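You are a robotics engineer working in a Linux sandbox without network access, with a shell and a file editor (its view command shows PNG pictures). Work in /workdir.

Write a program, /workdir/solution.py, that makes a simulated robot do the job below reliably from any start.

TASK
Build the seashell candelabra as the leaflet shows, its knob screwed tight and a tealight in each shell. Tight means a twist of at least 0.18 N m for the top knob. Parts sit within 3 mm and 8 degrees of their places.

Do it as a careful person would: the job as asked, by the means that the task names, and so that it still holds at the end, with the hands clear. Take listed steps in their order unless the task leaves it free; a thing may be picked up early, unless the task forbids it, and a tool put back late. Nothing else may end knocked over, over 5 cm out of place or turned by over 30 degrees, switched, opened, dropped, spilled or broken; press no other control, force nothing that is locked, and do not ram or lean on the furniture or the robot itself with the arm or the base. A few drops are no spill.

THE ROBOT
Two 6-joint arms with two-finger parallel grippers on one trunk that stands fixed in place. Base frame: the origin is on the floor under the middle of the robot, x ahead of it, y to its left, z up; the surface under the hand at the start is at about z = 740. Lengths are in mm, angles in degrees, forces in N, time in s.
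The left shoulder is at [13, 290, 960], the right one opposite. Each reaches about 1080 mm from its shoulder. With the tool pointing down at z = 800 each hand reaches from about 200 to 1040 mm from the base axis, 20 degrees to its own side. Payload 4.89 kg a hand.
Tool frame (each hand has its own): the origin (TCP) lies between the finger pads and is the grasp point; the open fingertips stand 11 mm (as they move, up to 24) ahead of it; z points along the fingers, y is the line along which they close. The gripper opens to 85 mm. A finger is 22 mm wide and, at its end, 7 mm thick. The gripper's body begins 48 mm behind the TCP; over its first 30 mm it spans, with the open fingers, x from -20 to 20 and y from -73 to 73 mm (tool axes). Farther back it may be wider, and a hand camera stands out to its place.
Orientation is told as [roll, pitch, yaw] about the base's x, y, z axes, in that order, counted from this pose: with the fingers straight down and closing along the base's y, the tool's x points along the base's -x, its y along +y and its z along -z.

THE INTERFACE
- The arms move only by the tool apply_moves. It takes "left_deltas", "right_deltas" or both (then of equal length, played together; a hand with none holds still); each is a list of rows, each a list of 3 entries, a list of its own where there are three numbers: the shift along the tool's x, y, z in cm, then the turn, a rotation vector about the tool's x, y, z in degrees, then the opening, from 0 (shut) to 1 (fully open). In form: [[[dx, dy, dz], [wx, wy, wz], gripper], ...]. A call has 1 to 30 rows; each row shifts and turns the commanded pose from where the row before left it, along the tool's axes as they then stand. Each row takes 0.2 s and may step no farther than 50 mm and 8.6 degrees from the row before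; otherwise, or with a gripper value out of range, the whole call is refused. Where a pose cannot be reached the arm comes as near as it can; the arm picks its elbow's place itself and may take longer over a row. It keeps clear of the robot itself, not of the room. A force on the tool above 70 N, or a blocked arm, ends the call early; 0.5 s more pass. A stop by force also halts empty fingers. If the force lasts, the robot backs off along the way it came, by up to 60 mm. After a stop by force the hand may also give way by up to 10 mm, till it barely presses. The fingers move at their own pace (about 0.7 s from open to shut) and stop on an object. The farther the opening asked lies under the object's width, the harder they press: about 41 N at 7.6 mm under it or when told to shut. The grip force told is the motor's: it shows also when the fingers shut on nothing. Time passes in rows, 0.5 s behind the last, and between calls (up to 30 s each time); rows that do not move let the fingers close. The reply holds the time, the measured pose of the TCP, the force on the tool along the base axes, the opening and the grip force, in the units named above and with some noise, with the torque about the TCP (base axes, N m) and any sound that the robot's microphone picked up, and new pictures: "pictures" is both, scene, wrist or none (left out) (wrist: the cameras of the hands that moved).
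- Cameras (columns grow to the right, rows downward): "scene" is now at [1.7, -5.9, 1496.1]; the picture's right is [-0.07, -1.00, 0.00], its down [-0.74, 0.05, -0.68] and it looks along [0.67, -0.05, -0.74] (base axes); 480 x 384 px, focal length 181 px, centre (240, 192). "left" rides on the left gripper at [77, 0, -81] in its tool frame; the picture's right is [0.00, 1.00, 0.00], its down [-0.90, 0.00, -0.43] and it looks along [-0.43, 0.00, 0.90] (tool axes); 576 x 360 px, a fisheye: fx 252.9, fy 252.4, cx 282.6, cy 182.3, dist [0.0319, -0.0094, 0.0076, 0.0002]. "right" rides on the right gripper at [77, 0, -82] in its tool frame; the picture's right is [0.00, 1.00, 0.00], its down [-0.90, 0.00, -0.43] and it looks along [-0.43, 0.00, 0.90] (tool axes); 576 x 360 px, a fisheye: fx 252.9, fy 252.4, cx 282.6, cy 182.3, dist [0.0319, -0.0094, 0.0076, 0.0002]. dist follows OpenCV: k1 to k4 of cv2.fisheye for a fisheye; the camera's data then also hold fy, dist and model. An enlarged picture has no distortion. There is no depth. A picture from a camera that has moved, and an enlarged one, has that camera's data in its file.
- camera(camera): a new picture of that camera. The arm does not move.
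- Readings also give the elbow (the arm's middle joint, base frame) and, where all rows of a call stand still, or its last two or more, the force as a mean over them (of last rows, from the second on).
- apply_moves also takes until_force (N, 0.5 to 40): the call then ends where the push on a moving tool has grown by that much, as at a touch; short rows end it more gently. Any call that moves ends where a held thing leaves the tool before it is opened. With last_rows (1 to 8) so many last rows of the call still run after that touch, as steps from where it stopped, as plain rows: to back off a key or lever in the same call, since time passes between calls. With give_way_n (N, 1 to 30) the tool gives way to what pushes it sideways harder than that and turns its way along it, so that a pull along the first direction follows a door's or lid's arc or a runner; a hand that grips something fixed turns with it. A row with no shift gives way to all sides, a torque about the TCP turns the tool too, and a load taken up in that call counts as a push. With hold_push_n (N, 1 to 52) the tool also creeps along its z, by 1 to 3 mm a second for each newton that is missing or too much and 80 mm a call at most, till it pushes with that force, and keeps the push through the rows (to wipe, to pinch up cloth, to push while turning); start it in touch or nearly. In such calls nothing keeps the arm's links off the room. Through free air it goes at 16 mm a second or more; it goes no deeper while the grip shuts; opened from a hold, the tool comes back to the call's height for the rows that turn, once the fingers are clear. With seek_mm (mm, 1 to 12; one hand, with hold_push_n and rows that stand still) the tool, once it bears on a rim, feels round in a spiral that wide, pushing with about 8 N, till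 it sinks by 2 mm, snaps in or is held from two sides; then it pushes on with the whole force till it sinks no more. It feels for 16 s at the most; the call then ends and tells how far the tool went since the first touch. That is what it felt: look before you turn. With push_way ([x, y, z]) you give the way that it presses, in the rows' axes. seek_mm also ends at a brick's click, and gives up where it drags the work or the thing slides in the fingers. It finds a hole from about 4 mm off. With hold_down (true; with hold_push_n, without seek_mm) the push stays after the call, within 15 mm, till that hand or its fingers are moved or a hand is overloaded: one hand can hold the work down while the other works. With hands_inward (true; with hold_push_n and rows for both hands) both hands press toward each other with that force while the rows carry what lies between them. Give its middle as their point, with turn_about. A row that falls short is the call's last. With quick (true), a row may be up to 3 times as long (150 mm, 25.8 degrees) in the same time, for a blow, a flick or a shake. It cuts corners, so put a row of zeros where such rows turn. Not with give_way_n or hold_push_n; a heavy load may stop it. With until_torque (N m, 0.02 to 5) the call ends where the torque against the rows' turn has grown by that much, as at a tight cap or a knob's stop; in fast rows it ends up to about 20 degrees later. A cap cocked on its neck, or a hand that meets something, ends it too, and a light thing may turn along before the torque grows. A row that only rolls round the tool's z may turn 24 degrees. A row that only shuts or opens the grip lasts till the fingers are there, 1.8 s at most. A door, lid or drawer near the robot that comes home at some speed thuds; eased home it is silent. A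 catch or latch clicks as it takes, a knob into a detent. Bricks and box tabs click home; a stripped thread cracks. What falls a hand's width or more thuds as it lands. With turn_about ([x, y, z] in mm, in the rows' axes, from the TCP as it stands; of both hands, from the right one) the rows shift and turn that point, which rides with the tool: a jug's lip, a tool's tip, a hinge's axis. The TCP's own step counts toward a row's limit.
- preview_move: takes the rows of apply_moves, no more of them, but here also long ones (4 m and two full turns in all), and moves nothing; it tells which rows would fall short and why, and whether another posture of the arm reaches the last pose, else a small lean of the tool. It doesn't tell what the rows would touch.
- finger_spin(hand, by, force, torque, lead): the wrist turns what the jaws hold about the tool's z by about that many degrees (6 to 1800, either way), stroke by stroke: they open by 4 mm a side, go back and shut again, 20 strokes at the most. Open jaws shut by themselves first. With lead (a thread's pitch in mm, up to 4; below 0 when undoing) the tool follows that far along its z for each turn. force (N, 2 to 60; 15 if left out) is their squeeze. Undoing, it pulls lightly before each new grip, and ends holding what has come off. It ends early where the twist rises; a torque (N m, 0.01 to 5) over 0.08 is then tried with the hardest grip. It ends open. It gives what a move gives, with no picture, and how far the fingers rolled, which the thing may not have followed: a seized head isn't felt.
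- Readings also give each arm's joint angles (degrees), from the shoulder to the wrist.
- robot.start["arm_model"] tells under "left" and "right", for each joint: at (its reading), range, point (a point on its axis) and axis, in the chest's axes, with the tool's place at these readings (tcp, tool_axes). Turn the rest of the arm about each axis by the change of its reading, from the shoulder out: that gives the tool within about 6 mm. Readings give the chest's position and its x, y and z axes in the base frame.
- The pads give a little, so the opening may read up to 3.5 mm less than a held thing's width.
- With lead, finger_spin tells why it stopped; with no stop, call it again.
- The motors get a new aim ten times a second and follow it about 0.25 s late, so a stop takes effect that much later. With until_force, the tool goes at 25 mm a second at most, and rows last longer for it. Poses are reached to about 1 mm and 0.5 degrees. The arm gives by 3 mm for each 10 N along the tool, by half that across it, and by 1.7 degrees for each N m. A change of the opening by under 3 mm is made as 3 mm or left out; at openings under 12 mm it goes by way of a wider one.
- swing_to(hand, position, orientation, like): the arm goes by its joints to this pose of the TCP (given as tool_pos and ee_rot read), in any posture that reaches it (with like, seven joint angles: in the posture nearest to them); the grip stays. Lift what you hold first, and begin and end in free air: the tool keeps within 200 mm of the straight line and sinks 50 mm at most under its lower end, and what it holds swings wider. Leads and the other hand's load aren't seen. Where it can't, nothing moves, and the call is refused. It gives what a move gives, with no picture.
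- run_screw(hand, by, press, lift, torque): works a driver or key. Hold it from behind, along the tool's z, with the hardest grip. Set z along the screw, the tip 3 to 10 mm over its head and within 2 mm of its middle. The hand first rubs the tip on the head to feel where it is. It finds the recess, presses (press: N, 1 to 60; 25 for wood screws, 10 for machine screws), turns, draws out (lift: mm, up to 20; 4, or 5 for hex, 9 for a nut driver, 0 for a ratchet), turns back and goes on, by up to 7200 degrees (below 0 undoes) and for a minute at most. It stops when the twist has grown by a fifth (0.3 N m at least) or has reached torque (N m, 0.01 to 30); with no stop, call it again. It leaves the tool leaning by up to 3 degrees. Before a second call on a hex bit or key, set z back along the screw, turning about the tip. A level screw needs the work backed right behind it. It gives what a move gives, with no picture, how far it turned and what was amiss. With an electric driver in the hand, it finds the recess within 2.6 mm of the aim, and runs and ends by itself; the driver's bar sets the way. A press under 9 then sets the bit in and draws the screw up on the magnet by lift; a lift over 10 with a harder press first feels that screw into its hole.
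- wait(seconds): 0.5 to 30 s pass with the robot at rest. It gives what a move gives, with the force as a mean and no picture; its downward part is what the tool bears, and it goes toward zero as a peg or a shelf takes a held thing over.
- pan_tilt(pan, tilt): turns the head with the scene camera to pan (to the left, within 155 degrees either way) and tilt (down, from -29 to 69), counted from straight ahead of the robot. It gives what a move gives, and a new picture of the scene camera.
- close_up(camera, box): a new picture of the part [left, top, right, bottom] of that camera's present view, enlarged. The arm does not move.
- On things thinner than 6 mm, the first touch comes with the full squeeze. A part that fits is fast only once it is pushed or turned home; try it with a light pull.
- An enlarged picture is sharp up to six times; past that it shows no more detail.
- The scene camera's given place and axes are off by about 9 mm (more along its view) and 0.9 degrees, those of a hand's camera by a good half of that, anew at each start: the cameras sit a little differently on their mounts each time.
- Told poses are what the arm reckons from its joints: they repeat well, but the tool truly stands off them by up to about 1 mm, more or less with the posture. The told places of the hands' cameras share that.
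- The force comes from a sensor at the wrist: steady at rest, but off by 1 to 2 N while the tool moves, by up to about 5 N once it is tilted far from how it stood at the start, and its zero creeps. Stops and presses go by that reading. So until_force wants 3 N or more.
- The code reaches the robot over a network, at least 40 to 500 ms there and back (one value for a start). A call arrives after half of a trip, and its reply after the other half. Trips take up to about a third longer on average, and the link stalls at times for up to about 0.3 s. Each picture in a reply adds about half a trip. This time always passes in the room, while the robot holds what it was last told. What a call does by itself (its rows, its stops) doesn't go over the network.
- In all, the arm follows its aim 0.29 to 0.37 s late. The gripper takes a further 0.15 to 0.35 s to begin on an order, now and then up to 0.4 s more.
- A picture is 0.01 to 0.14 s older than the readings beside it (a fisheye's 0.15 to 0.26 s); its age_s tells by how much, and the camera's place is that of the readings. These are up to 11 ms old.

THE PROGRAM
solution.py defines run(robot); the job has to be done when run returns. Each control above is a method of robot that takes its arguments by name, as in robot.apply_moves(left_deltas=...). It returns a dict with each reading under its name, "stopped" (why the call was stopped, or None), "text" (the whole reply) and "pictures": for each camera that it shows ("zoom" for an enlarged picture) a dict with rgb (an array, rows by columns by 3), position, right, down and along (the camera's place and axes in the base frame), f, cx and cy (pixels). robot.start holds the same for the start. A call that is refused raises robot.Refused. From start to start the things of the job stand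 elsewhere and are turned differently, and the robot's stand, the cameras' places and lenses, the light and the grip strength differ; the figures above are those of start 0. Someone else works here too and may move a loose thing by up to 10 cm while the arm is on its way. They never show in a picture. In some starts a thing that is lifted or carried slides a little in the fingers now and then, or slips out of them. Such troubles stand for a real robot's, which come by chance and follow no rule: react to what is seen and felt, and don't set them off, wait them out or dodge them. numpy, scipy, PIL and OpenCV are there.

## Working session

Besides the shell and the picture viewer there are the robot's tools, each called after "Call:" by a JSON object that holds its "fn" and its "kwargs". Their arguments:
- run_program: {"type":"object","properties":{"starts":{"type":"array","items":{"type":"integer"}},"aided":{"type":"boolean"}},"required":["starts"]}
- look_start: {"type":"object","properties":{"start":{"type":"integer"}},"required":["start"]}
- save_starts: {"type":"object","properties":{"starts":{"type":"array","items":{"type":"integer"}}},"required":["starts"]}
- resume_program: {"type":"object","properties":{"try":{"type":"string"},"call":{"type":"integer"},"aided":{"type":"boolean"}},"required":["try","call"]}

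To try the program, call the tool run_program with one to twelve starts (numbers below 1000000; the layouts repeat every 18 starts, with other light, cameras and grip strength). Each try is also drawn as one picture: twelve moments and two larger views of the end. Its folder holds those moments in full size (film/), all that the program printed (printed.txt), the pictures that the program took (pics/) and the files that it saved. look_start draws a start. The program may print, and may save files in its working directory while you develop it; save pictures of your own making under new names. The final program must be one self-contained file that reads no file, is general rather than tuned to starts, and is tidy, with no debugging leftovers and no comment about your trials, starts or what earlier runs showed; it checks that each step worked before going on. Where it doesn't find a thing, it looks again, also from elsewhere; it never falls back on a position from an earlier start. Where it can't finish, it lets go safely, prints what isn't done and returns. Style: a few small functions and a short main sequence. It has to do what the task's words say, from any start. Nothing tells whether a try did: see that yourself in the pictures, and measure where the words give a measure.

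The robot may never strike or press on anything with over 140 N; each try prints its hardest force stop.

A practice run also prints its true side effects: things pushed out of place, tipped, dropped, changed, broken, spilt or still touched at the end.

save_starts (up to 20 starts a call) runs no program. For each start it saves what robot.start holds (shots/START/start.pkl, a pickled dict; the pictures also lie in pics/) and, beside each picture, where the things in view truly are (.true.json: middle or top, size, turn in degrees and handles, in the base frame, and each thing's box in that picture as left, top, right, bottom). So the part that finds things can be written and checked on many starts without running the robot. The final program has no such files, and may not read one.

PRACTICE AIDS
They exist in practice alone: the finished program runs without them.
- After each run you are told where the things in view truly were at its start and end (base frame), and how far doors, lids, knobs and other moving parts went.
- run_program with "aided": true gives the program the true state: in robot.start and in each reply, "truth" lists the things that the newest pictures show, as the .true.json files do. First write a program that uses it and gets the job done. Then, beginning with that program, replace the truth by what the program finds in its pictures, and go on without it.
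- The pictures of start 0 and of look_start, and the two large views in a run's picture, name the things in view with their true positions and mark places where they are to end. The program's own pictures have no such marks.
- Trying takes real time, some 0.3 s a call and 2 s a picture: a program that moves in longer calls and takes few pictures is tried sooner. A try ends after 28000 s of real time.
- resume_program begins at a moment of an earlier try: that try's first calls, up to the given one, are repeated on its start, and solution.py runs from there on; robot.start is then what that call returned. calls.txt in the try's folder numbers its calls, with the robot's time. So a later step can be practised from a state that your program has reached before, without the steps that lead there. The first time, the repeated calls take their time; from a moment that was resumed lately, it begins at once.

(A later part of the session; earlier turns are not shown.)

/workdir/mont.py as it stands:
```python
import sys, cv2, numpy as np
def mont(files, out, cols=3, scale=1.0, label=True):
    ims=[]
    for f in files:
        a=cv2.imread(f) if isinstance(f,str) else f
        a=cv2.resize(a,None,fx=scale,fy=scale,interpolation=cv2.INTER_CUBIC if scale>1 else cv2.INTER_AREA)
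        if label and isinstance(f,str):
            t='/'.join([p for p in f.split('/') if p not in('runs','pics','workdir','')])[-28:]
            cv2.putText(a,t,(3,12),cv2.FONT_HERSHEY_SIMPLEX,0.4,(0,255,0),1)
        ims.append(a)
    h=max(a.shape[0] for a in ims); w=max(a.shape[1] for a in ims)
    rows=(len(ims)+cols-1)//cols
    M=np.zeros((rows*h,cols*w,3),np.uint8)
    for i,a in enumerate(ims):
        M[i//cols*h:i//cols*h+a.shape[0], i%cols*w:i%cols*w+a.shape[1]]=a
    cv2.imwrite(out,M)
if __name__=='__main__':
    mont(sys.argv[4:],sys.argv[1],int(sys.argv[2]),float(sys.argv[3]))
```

View /workdir/tmp/b.png

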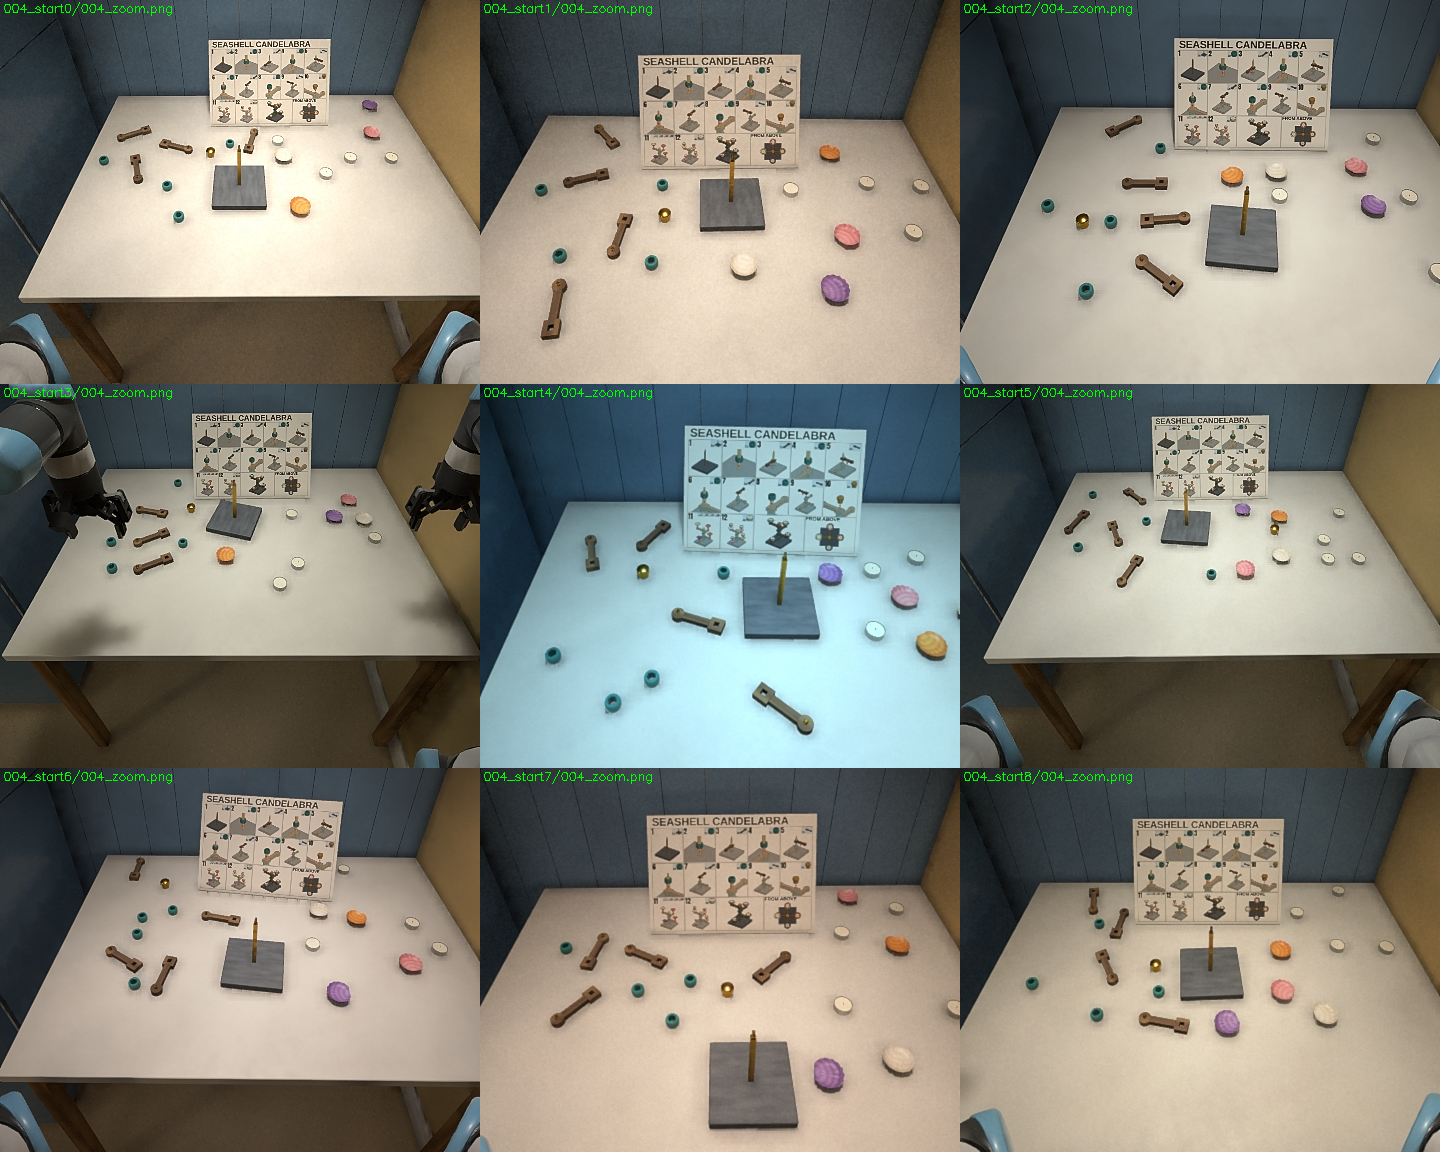

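```bash
cd /workdir && cat > dev.py <<'EOF'
import numpy as np, pickle, cv2
from scipy.spatial.transform import Rotation as Rot
R0 = np.diag([-1.,1,-1])
def rot(yaw=0, tilt=0, roll=0):
    # tilt>0: fingers point forward (camera underneath)
    return Rot.from_euler('ZYX',[yaw,-tilt,roll],degrees=True).as_matrix()@R0
def pose(r,h):
    return np.array(r[h+'_tool_pos'],float), Rot.from_euler('xyz',r[h+'_ee_rot'],degrees=True).as_matrix()@R0
def rows_to(p,R,p1,R1,g,step=40,turn=8):
    rv=Rot.from_matrix(R.T@R1).as_rotvec()
    n=int(max(1,np.ceil(np.linalg.norm(p1-p)/step),np.ceil(np.degrees(np.linalg.norm(rv))/turn)))
    out=[]
    for i in range(n):
        Ri=R@Rot.from_rotvec(rv*i/n).as_matrix()
        out.append([(Ri.T@(p1-p)/n/10).tolist(),np.degrees(rv/n).tolist(),g])
    return out
class D:
    def __init__(s,robot):
        s.robot=robot; s.r=robot.start; s.g={'left':1,'right':1}; s.n=0; s.log={}
    def go(s,h,p1,R1,g=None,step=40,**kw):
        if g is not None: s.g[h]=g
        p,R=pose(s.r,h)
        rows=rows_to(p,R,np.array(p1,float),R1,s.g[h],step)
        for i in range(0,len(rows),30):
            s.r=s.robot.apply_moves(**{h+'_deltas':rows[i:i+30]},**kw)
        return s.r
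    def grip(s,h,g):
        s.g[h]=g
        s.r=s.robot.apply_moves(**{h+'_deltas':[[[0,0,0],[0,0,0],g]]*5}); return s.r
    def px(s,h,P):
        p,R=pose(s.r,h)
        q=R.T@(np.array(P,float)-p)-np.array([77,0,-81.3])
        c=np.array([q[1],q@[-.902,0,-.432],q@[-.432,0,.902]])
        th=np.arctan2(np.hypot(*c[:2]),c[2]); td=th*(1+.0319*th**2-.0094*th**4+.0076*th**6)
        return np.array([282.6,182.3])+252.7*td*c[:2]/max(np.hypot(*c[:2]),1e-9)
    def zoom(s,h,P,k=6,name=None):
        u,v=s.px(h,P); w,hh=288/k,180/k
        u=np.clip(u,w,576-w); v=np.clip(v,hh,360-hh)
        r=s.robot.close_up(camera=h,box=[u-w,v-hh,u+w,v+hh])
        z=r['pictures']['zoom']
        if name:
            s.log[name]=(z,pose(s.r,h)); cv2.imwrite(name+'.png',z['rgb'][...,::-1])
        return z
    def save(s): pickle.dump(s.log,open('log.pkl','wb'))
EOF
cat > solution.py <<'EOF'
import sys; sys.path.insert(0,'/workdir')
from dev import *
def run(robot):
    d=D(robot)
    L,Rr='left','right'
    def show(h): print(d.r[h+'_tool_pos'],d.r[h+'_ee_rot'],d.r[h+'_joint angles'],d.r['stopped'])
    # post from above and from the side
    d.go(L,[640,6,960],rot(0,0),pictures='wrist'); show(L)
    z=d.zoom(L,[656,6,905],6,'post_top'); print({k:v for k,v in z.items() if k!='rgb'},z['rgb'].shape)
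    d.zoom(L,[656,6,760],2,'base_top')
    d.go(L,[630,6,935],rot(0,40),pictures='wrist'); show(L)
    d.zoom(L,[656,6,900],6,'post_side')
    d.zoom(L,[656,6,760],4,'post_foot')
    d.go(L,[630,106,960],rot(0,0))
    # arm, bead, knob
    d.go(L,[827,213,820],rot(0,0),pictures='wrist'); show(L)
    d.zoom(L,[827,213,755],2.5,'arm_top')
    d.zoom(L,[827+13.5,213+40,755],6,'arm_hub')
    d.zoom(L,[827-13.5,213-40,755],6,'arm_peg')
    d.go(L,[800,222,790],rot(-19,40),pictures='wrist'); show(L)
    d.zoom(L,[827,213,755],2.2,'arm_side')
    d.go(L,[660,215,820],rot(0,0),pictures='wrist'); show(L)
    d.zoom(L,[660,215,750],6,'bead_top')
    d.go(L,[650,215,785],rot(0,40),pictures='wrist'); show(L)
    d.zoom(L,[660,215,750],6,'bead_side')
    d.go(L,[770,125,795],rot(0,40),pictures='wrist'); show(L)
    d.zoom(L,[790,115,750],4,'knob_side')
    d.go(L,[600,250,950],rot(0,0))
    d.go(Rr,[586,-157,830],rot(0,0),pictures='wrist'); show(Rr)
    d.zoom(Rr,[586,-157,750],4,'shell_top')
    d.go(Rr,[566,-157,785],rot(0,45),pictures='wrist'); show(Rr)
    d.zoom(Rr,[586,-157,750],3.5,'shell_side')
    d.go(Rr,[686,-254,785],rot(0,45),pictures='wrist'); show(Rr)
    d.zoom(Rr,[706,-254,750],5,'tea_side')
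    d.go(Rr,[706,-254,820],rot(0,0),pictures='wrist'); show(Rr)
    d.zoom(Rr,[706,-254,750],5,'tea_top')
    # look at the left hand from the side
    d.go(L,[450,150,950],rot(0,0))
    d.go(Rr,[450,-150,1000],rot(0,0))
    d.go(Rr,[450,-150,1000],rot(90,0))
    d.go(Rr,[450,-120,1060],rot(90,65),pictures='both'); show(Rr)
    d.zoom(Rr,[430,150,1030],1.8,'hand_side')
    d.go(L,[450,150,950],rot(90,0))
    d.zoom(Rr,[450,150,1030],1.6,'hand_front')
    d.grip(L,0.3)
    d.zoom(Rr,[450,150,1000],3,'hand_front2')
    d.save()
EOF
```

```text
(no output)
```

Call:
{"fn": "run_program", "kwargs": {"starts": [0], "aided": true}}

```text
start 0: the program ran to its end; ended at 49 s after 37 calls; force stops 0; side effects: none; picture: runs/005_start0/film.png
truly, at the start (base frame, mm): candelabra base middle [656.0, 6.0, 826.0], turned 0.0 degrees; spacer bead middle [556.0, 167.0, 750.0], turned -53.0 degrees; driftwood arm middle [857.0, -35.0, 751.0], turned -15.0 degrees; shell dish middle [1047.0, -491.0, 750.0], turned -57.0 degrees; tealight middle [706.0, -254.0, 748.0], turned 144.0 degrees; spacer bead middle [764.0, 431.0, 750.0], turned 131.0 degrees; driftwood arm middle [827.0, 213.0, 751.0], turned -109.0 degrees; shell dish middle [586.0, -157.0, 750.0], turned 52.0 degrees; tealight middle [770.0, -474.0, 748.0], turned -143.0 degrees; spacer bead middle [660.0, 215.0, 750.0], turned -68.0 degrees; driftwood arm middle [730.0, 321.0, 751.0], turned -161.0 degrees; shell dish middle [887.0, -446.0, 750.0], turned 94.0 degrees; spacer bead middle [838.0, 37.0, 750.0], turned 72.0 degrees; driftwood arm middle [893.0, 369.0, 751.0], turned 117.0 degrees; shell dish middle [777.0, -132.0, 750.0], turned 124.0 degrees; tealight middle [772.0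, -345.0, 748.0], turned 12.0 degrees
truly, at the end (base frame, mm): candelabra base middle [656.0, 6.0, 826.0], turned 0.0 degrees; spacer bead middle [556.0, 167.0, 750.0], turned -53.0 degrees; driftwood arm middle [857.0, -35.0, 751.0], turned -15.0 degrees; shell dish middle [1047.0, -491.0, 750.0], turned -57.0 degrees; spacer bead middle [764.0, 431.0, 750.0], turned 131.0 degrees; driftwood arm middle [827.0, 213.0, 751.0], turned -109.0 degrees; shell dish middle [586.0, -157.0, 750.0], turned 52.0 degrees; spacer bead middle [660.0, 215.0, 750.0], turned -68.0 degrees; driftwood arm middle [730.0, 321.0, 751.0], turned -161.0 degrees; tealight middle [854.0, -123.0, 748.0], turned -102.0 degrees; spacer bead middle [838.0, 37.0, 750.0], turned 72.0 degrees; driftwood arm middle [893.0, 369.0, 751.0], turned 117.0 degrees; shell dish middle [777.0, -132.0, 750.0], turned 124.0 degrees; top knob middle [793.0, 98.0, 755.0], turned 83.0 degrees
[639.9, 6.1, 959.7] [0.1, 0.0, -0.1] [24.7, 32.2, 0.0, 75.3, 107.4, 90.1, 24.6] None
{'position': array([ 561.8,    6.2, 1041. ]), 'right': array([7.0e-04, 1.0e+00, 1.3e-03]), 'down': array([ 0.9018, -0.0011,  0.432 ]), 'along': array([ 4.320e-01,  8.000e-04, -9.018e-01]), 'f': 1466.9, 'cx': 289.6, 'cy': 54.8, 'age_s': 0.173} (576, 576, 3)
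[630.2, 6.6, 935.9] [-0.3, -40.0, 0.1] [31.6, 28.7, 0.0, 104.9, 169.3, 109.5, 25.2] None
[827.6, 214.5, 820.0] [0.0, 0.1, 0.2] [5.3, 50.7, 0.0, 64.5, 115.0, 90.0, 5.4] None
[799.5, 222.0, 791.0] [0.7, -40.0, -19.8] [1.3, 47.4, 0.0, 101.2, 187.2, 78.9, -14.3] None
[660.2, 214.1, 819.8] [-0.4, -0.2, 0.0] [6.6, 31.9, 0.0, 99.5, 131.7, 89.7, 6.6] None
[649.5, 215.4, 784.5] [0.4, -39.8, -0.3] [9.1, 40.4, 0.0, 123.5, 203.3, 96.1, 6.8] None
[771.1, 124.8, 795.0] [-0.2, -39.9, 0.3] [15.7, 48.3, 0.0, 97.6, 184.7, 99.9, 12.4] None
[585.5, -156.8, 830.0] [-0.1, 0.2, 0.0] [13.4, 26.2, 0.0, 107.1, 133.1, 90.1, 13.5] None
[566.2, -156.7, 785.4] [0.3, -45.2, -0.1] [19.7, 42.0, 0.0, 131.2, 216.8, 103.6, 14.2] None
[685.9, -255.1, 785.3] [0.1, -44.9, 0.0] [3.8, 44.0, 0.0, 121.4, 210.3, 92.5, 2.7] None
[705.4, -253.5, 820.2] [-0.2, -0.1, -0.3] [2.9, 35.4, 0.0, 93.2, 128.8, 90.2, 3.2] None
[450.3, -119.2, 1059.9] [-0.1, -64.8, 90.0] [-7.8, -8.6, 0.0, 127.6, 102.9, 26.3, -107.8] None
```

```bash
cd /workdir/runs/005_start0 && python3 ../../mont.py ../../tmp/a.png 3 0.9 post_top.png base_top.png post_side.png post_foot.png arm_top.png arm_hub.png arm_peg.png arm_side.png bead_top.png; python3 ../../mont.py ../../tmp/b.png 3 0.9 bead_side.png knob_side.png shell_top.png shell_side.png tea_side.png tea_top.png hand_side.png hand_front.png hand_front2.png
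```

```text
(no output)
```

View /workdir/tmp/a.png

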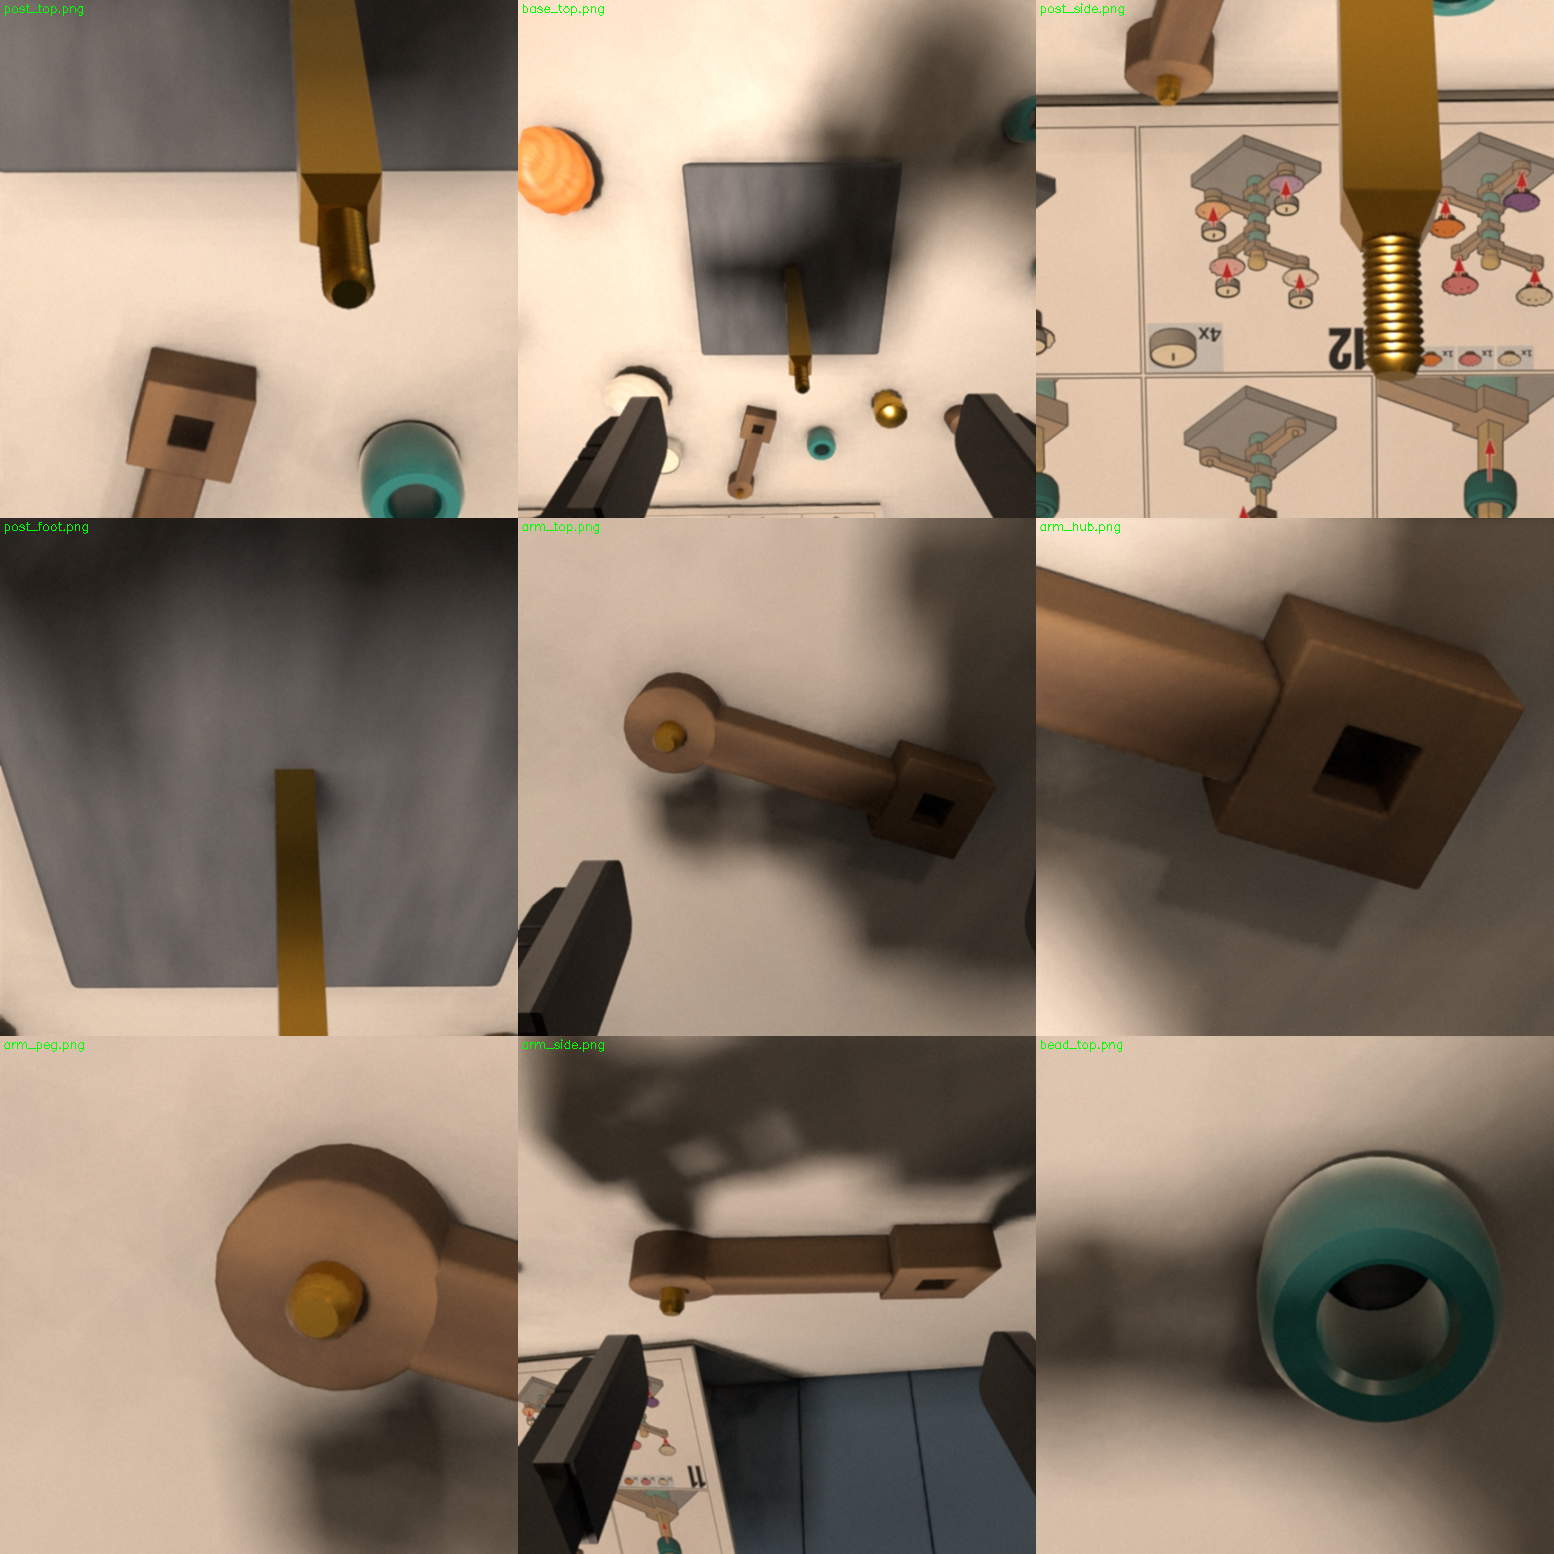

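View /workdir/tmp/b.png

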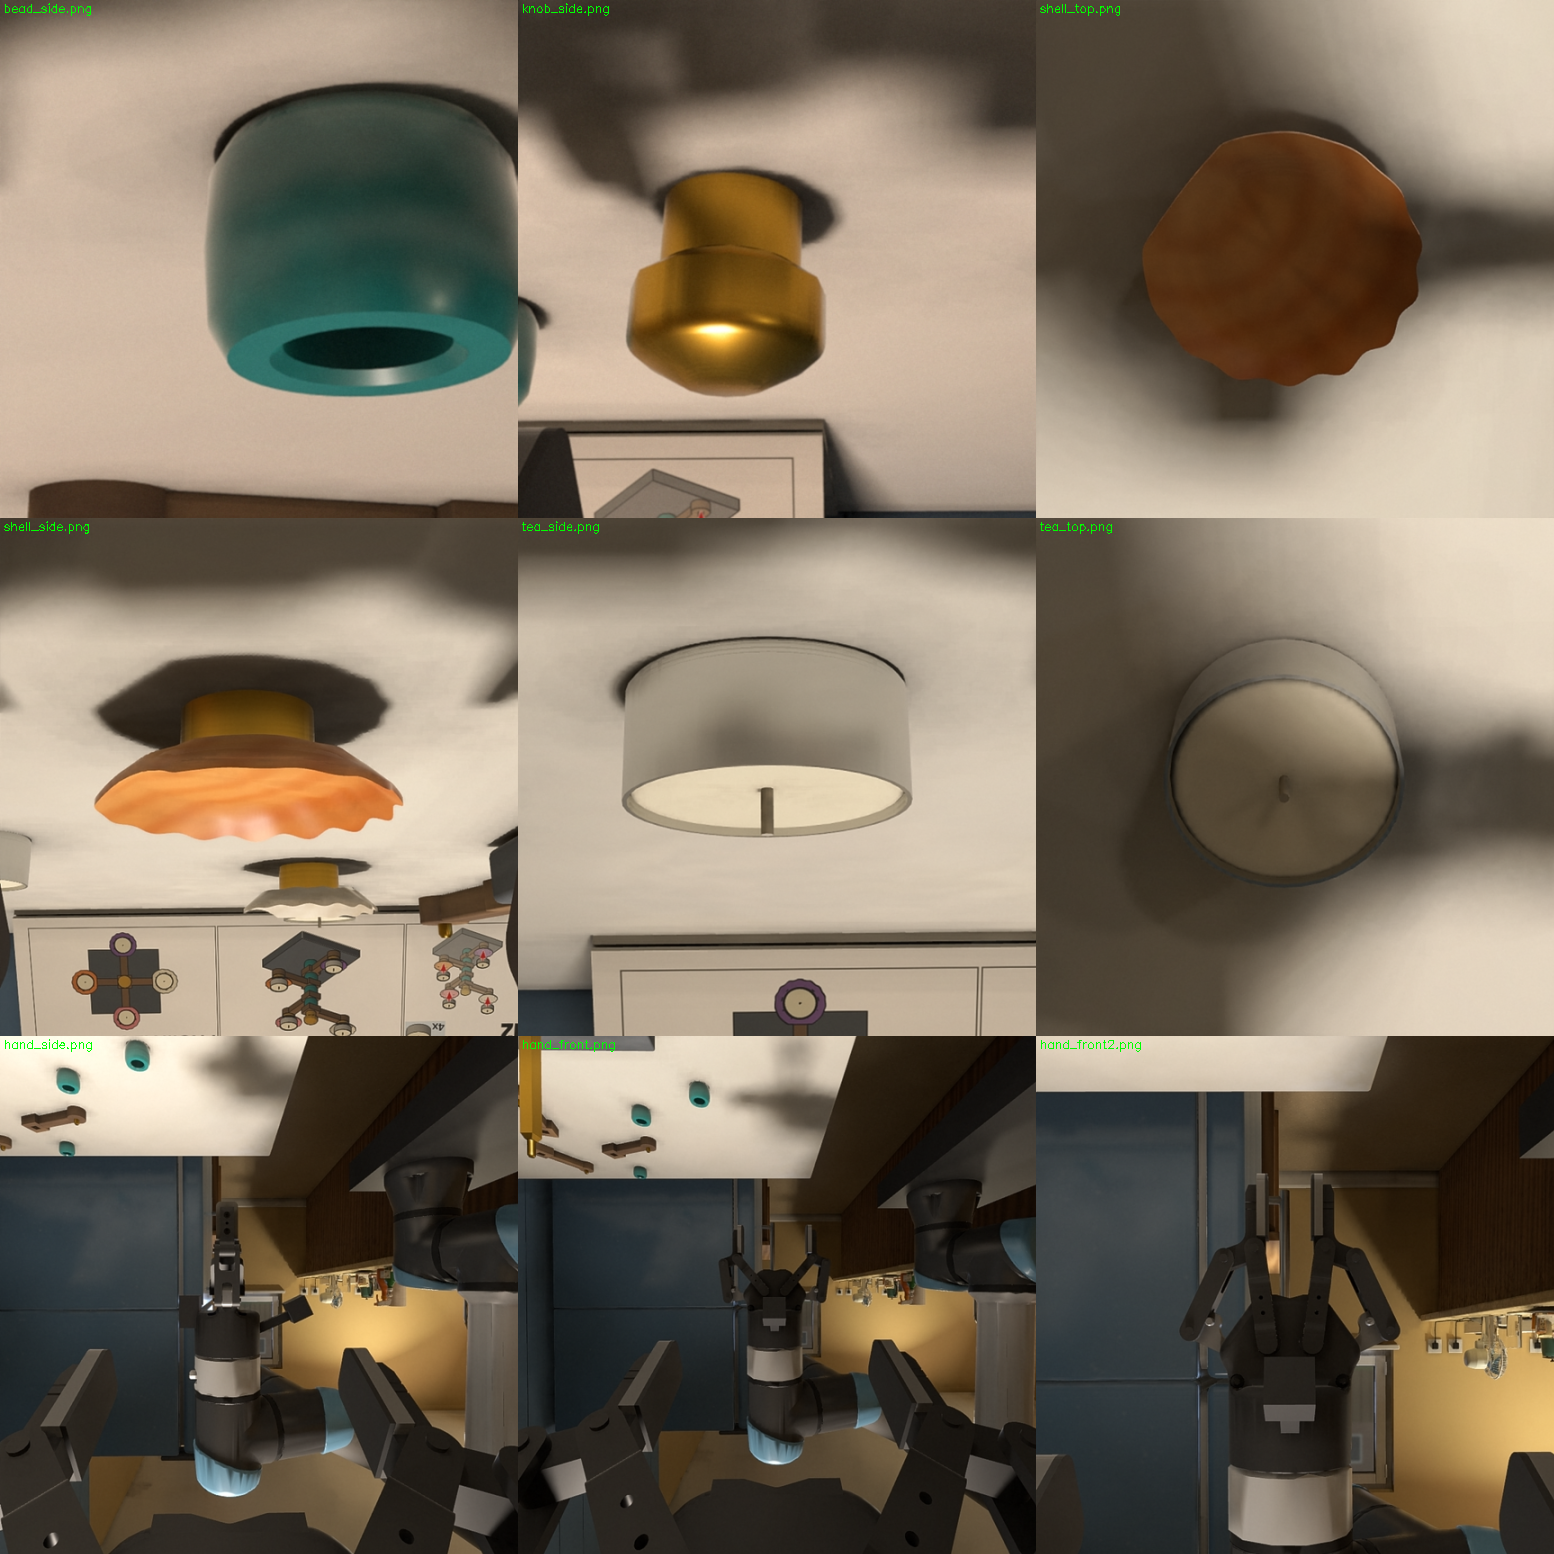

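```bash
cd /workdir/runs/005_start0 && cat > ../../meas.py <<'EOF'
import pickle, numpy as np, cv2
def proj(z,P):
    q=np.asarray(P,float)-z['position']; d=q@z['along']
    return np.stack([z['cx']+z['f']*(q@z['right'])/d, z['cy']+z['f']*(q@z['down'])/d],-1)
def ray(z,u,v):
    return z['along']+z['right']*(u-z['cx'])/z['f']+z['down']*(v-z['cy'])/z['f']
def plane_view(z,o,ex,ey,xs,ys,s,gain=1.0,grid=10):
    X,Y=np.meshgrid(np.arange(xs[0],xs[1],1/s),np.arange(ys[0],ys[1],1/s))
    P=np.array(o)+X[...,None]*np.array(ex)+Y[...,None]*np.array(ey)
    uv=proj(z,P).astype(np.float32)
    im=cv2.remap(z['rgb'][...,::-1].copy(),uv[...,0],uv[...,1],cv2.INTER_CUBIC)
    im=(255*(im/255.)**gain).astype(np.uint8)
    for x in range(int(np.ceil(xs[0]/grid))*grid,xs[1],grid):
        u=int((x-xs[0])*s); cv2.line(im,(u,0),(u,8),(0,255,0),1); cv2.putText(im,str(x),(u-8,20),0,.35,(0,255,0))
        for y in range(int(np.ceil(ys[0]/grid))*grid,ys[1],grid): cv2.circle(im,(u,int((y-ys[0])*s)),1,(0,255,0),-1)
    for y in range(int(np.ceil(ys[0]/grid))*grid,ys[1],grid):
        v=int((y-ys[0])*s); cv2.line(im,(0,v),(8,v),(0,255,0),1); cv2.putText(im,str(y),(10,v+4),0,.35,(0,255,0))
    return im
EOF
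python3 - <<'EOF'
import sys; sys.path.insert(0,'/workdir')
from meas import *; from mont import mont
L=pickle.load(open('log.pkl','rb'))
a=plane_view(L['hand_side'][0],[450,150,950],[-1,0,0],[0,0,-1],(-80,120),(-260,40),3,0.5,20)
b=plane_view(L['hand_front2'][0],[450,150,950],[-1,0,0],[0,0,-1],(-100,100),(-260,40),3,0.5,20)
mont([a,b],'/workdir/tmp/a.png',2)
EOF
```

```text
(no output)
```

View /workdir/tmp/a.png

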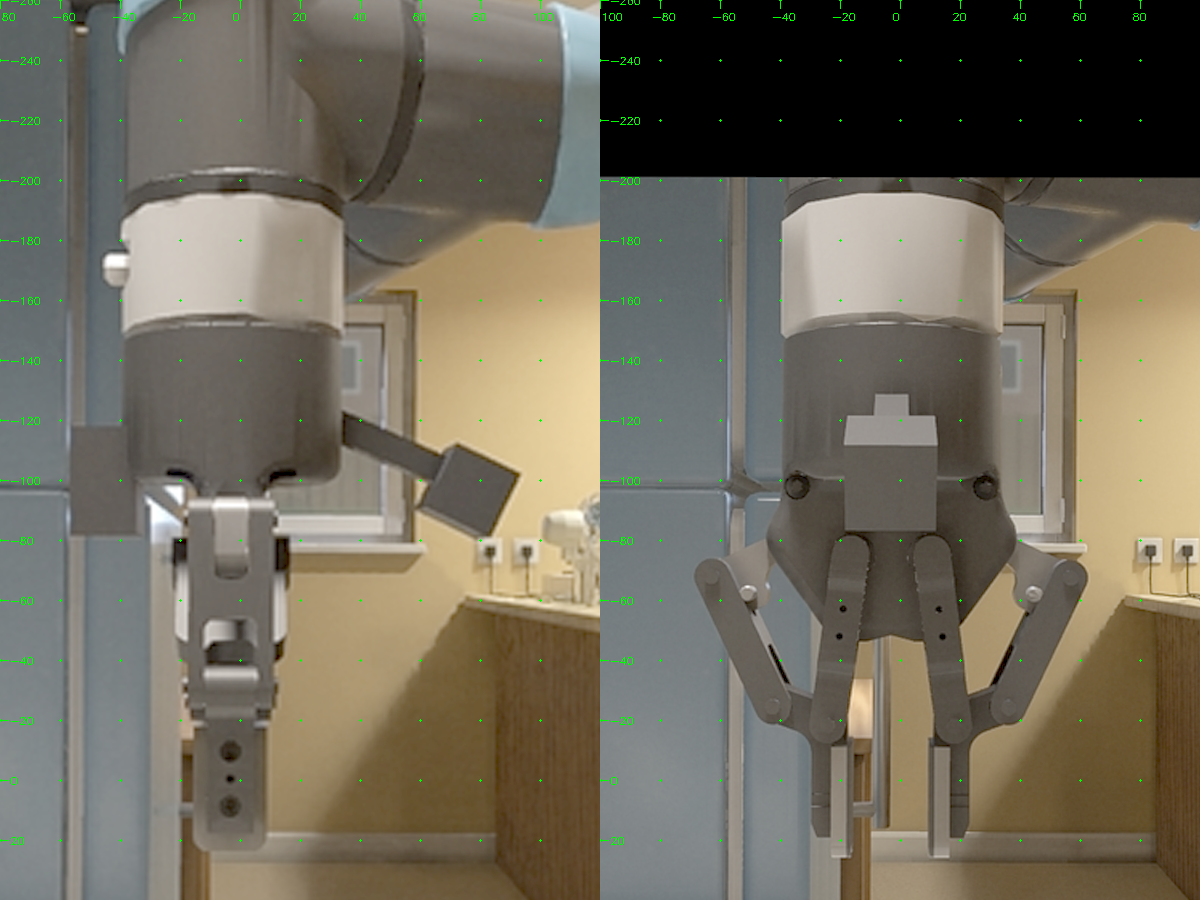

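```bash
cd /workdir && cat > solution.py <<'EOF'
import sys; sys.path.insert(0,'/workdir')
from dev import *
def run(robot):
    d=D(robot)
    L,Rr='left','right'
    d.go(L,[450,400,1000],rot(0,0))
    d.go(Rr,[780,-150,1000],rot(0,0))
    d.go(Rr,[850,-150,870],rot(0,50),pictures='wrist')
    d.zoom(Rr,[945,-168,795],3.5,'above')
    d.zoom(Rr,[945,-70,795],3.5,'final')
    d.zoom(Rr,[965,-150,880],2.0,'mid')
    d.go(Rr,[780,-150,1000],rot(0,0))
    d.go(Rr,[450,-400,1000],rot(0,0))
    k=0
    for yaw,t,dist,zz in [(0,0,20,960),(-90,0,20,960),(90,0,20,960),(45,20,20,960),(-45,35,20,950),(0,40,30,930),(-100,30,30,940),(0,-20,0,980)]:
        e=np.array([np.cos(np.radians(yaw)),np.sin(np.radians(yaw)),0])
        p=np.array([656,6,zz])-dist*e
        d.go(L,[p[0],p[1],990],rot(yaw,t))
        d.go(L,p,rot(yaw,t))
        d.r=robot.wait(seconds=0.5)
        d.zoom(L,[656,6,780],2.2,f'cal{k}')
        d.zoom(L,[656,6,895],6,f'tip{k}')
        d.go(L,[p[0],p[1],990],rot(yaw,t))
        k+=1
    d.go(L,[650,200,990],rot(0,0))
    for nm,P,zm in [('arm',[730,321,750],2.6),('bead',[660,215,750],6),('knob',[793,98,755],6)]:
        for j,(yaw,t,h) in enumerate([(0,0,60),(-70,0,60),(19,42,40),(-71,42,40)]):
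            d.go(L,np.array(P)+[0,0,90],rot(yaw,t))
            d.go(L,np.array(P)+[0,0,h],rot(yaw,t))
            d.r=robot.wait(seconds=0.5)
            d.zoom(L,P,zm,f'{nm}{j}')
    d.go(L,[650,200,990],rot(0,0))
    for j,g in enumerate([1,0.7,0.45,0.3,0.15,0]):
        d.grip(L,g); d.r=robot.wait(seconds=0.5); print(g,d.r['left_opening'],d.r['left_finger_force'])
        p,R=pose(d.r,L)
        d.zoom(L,p,1.6,f'fing{j}')
    d.save()
EOF
```

```text
(no output)
```

Call:
{"fn": "run_program", "kwargs": {"starts": [0], "aided": true}}

```text
start 0: the program ran to its end; ended at 166 s after 124 calls; force stops 0; side effects: none; picture: runs/006_start0/film.png
truly, at the start (base frame, mm): candelabra base middle [656.0, 6.0, 826.0], turned 0.0 degrees; spacer bead middle [556.0, 167.0, 750.0], turned -53.0 degrees; driftwood arm middle [857.0, -35.0, 751.0], turned -15.0 degrees; shell dish middle [1047.0, -491.0, 750.0], turned -57.0 degrees; tealight middle [706.0, -254.0, 748.0], turned 144.0 degrees; spacer bead middle [764.0, 431.0, 750.0], turned 131.0 degrees; driftwood arm middle [827.0, 213.0, 751.0], turned -109.0 degrees; shell dish middle [586.0, -157.0, 750.0], turned 52.0 degrees; tealight middle [770.0, -474.0, 748.0], turned -143.0 degrees; spacer bead middle [660.0, 215.0, 750.0], turned -68.0 degrees; driftwood arm middle [730.0, 321.0, 751.0], turned -161.0 degrees; shell dish middle [887.0, -446.0, 750.0], turned 94.0 degrees; spacer bead middle [838.0, 37.0, 750.0], turned 72.0 degrees; driftwood arm middle [893.0, 369.0, 751.0], turned 117.0 degrees; shell dish middle [777.0, -132.0, 750.0], turned 124.0 degrees; tealight middle [772.0, -345.0, 748.0], turned 12.0 degrees
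truly, at the end (base frame, mm): candelabra base middle [656.0, 6.0, 826.0], turned 0.0 degrees; spacer bead middle [556.0, 167.0, 750.0], turned -53.0 degrees; driftwood arm middle [857.0, -35.0, 751.0], turned -15.0 degrees; shell dish middle [1047.0, -491.0, 750.0], turned -57.0 degrees; tealight middle [706.0, -254.0, 748.0], turned 144.0 degrees; spacer bead middle [764.0, 431.0, 750.0], turned 131.0 degrees; driftwood arm middle [827.0, 213.0, 751.0], turned -109.0 degrees; shell dish middle [586.0, -157.0, 750.0], turned 52.0 degrees; tealight middle [770.0, -474.0, 748.0], turned -143.0 degrees; spacer bead middle [660.0, 215.0, 750.0], turned -68.0 degrees; driftwood arm middle [730.0, 321.0, 751.0], turned -161.0 degrees; shell dish middle [887.0, -446.0, 750.0], turned 94.0 degrees; tealight middle [854.0, -123.0, 748.0], turned -102.0 degrees; spacer bead middle [838.0, 37.0, 750.0], turned 72.0 degrees; driftwood arm middle [893.0, 369.0, 751.0], turned 117.0 degrees; shell dish middle [777.0, -132.0, 750.0], turned 124.0 degrees
1 85.3 0.0
0.7 59.0 0.0
0.45 38.5 0.1
0.3 25.2 0.0
0.15 12.2 0.2
0 0.0 30.2
```

```bash
cd /workdir/runs/006_start0 && python3 - <<'EOF'
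import cv2,sys; sys.path.insert(0,'/workdir')
from mont import mont
mont([cv2.imread(f+'.png')[::-1,::-1] for f in ['above','final','mid']],'/workdir/tmp/a.png',3,1.0)
EOF
```

```text
(no output)
```

View /workdir/tmp/a.png

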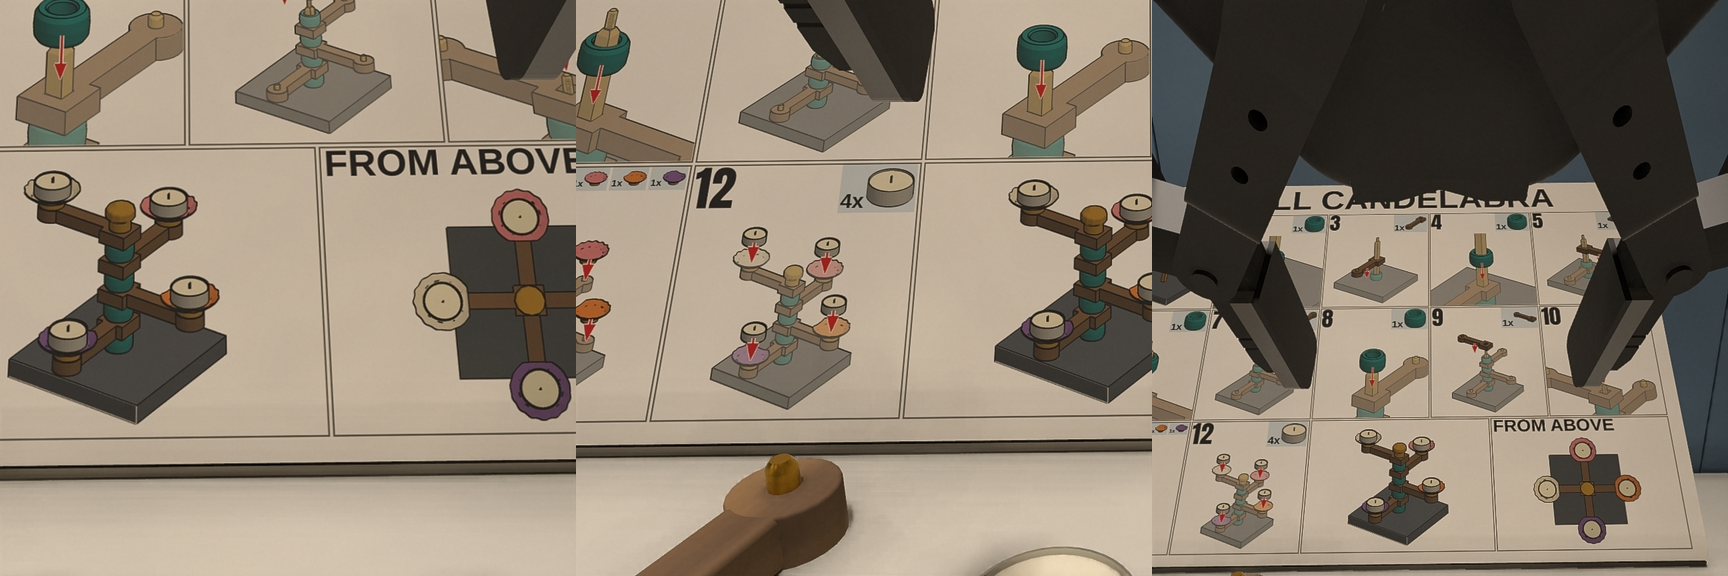

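```bash
cd /workdir/runs/006_start0 && python3 - <<'EOF'
import cv2,sys; sys.path.insert(0,'/workdir')
from mont import mont
from meas import *
a=cv2.imread('above.png')[::-1,::-1][180:430,400:576]
b=cv2.imread('mid.png')[::-1,::-1][425:555,360:510]
L=pickle.load(open('../005_start0/log.pkl','rb'))
c=plane_view(L['shell_top'][0],[586,-157,758],[0,-1,0],[-1,0,0],(-45,45),(-45,45),8,0.6)
mont([cv2.resize(a,None,fx=3,fy=3,interpolation=cv2.INTER_CUBIC),cv2.resize(b,None,fx=4.5,fy=4.5,interpolation=cv2.INTER_CUBIC),c],'/workdir/tmp/a.png',3,0.8)
EOF
```

```text
(no output)
```

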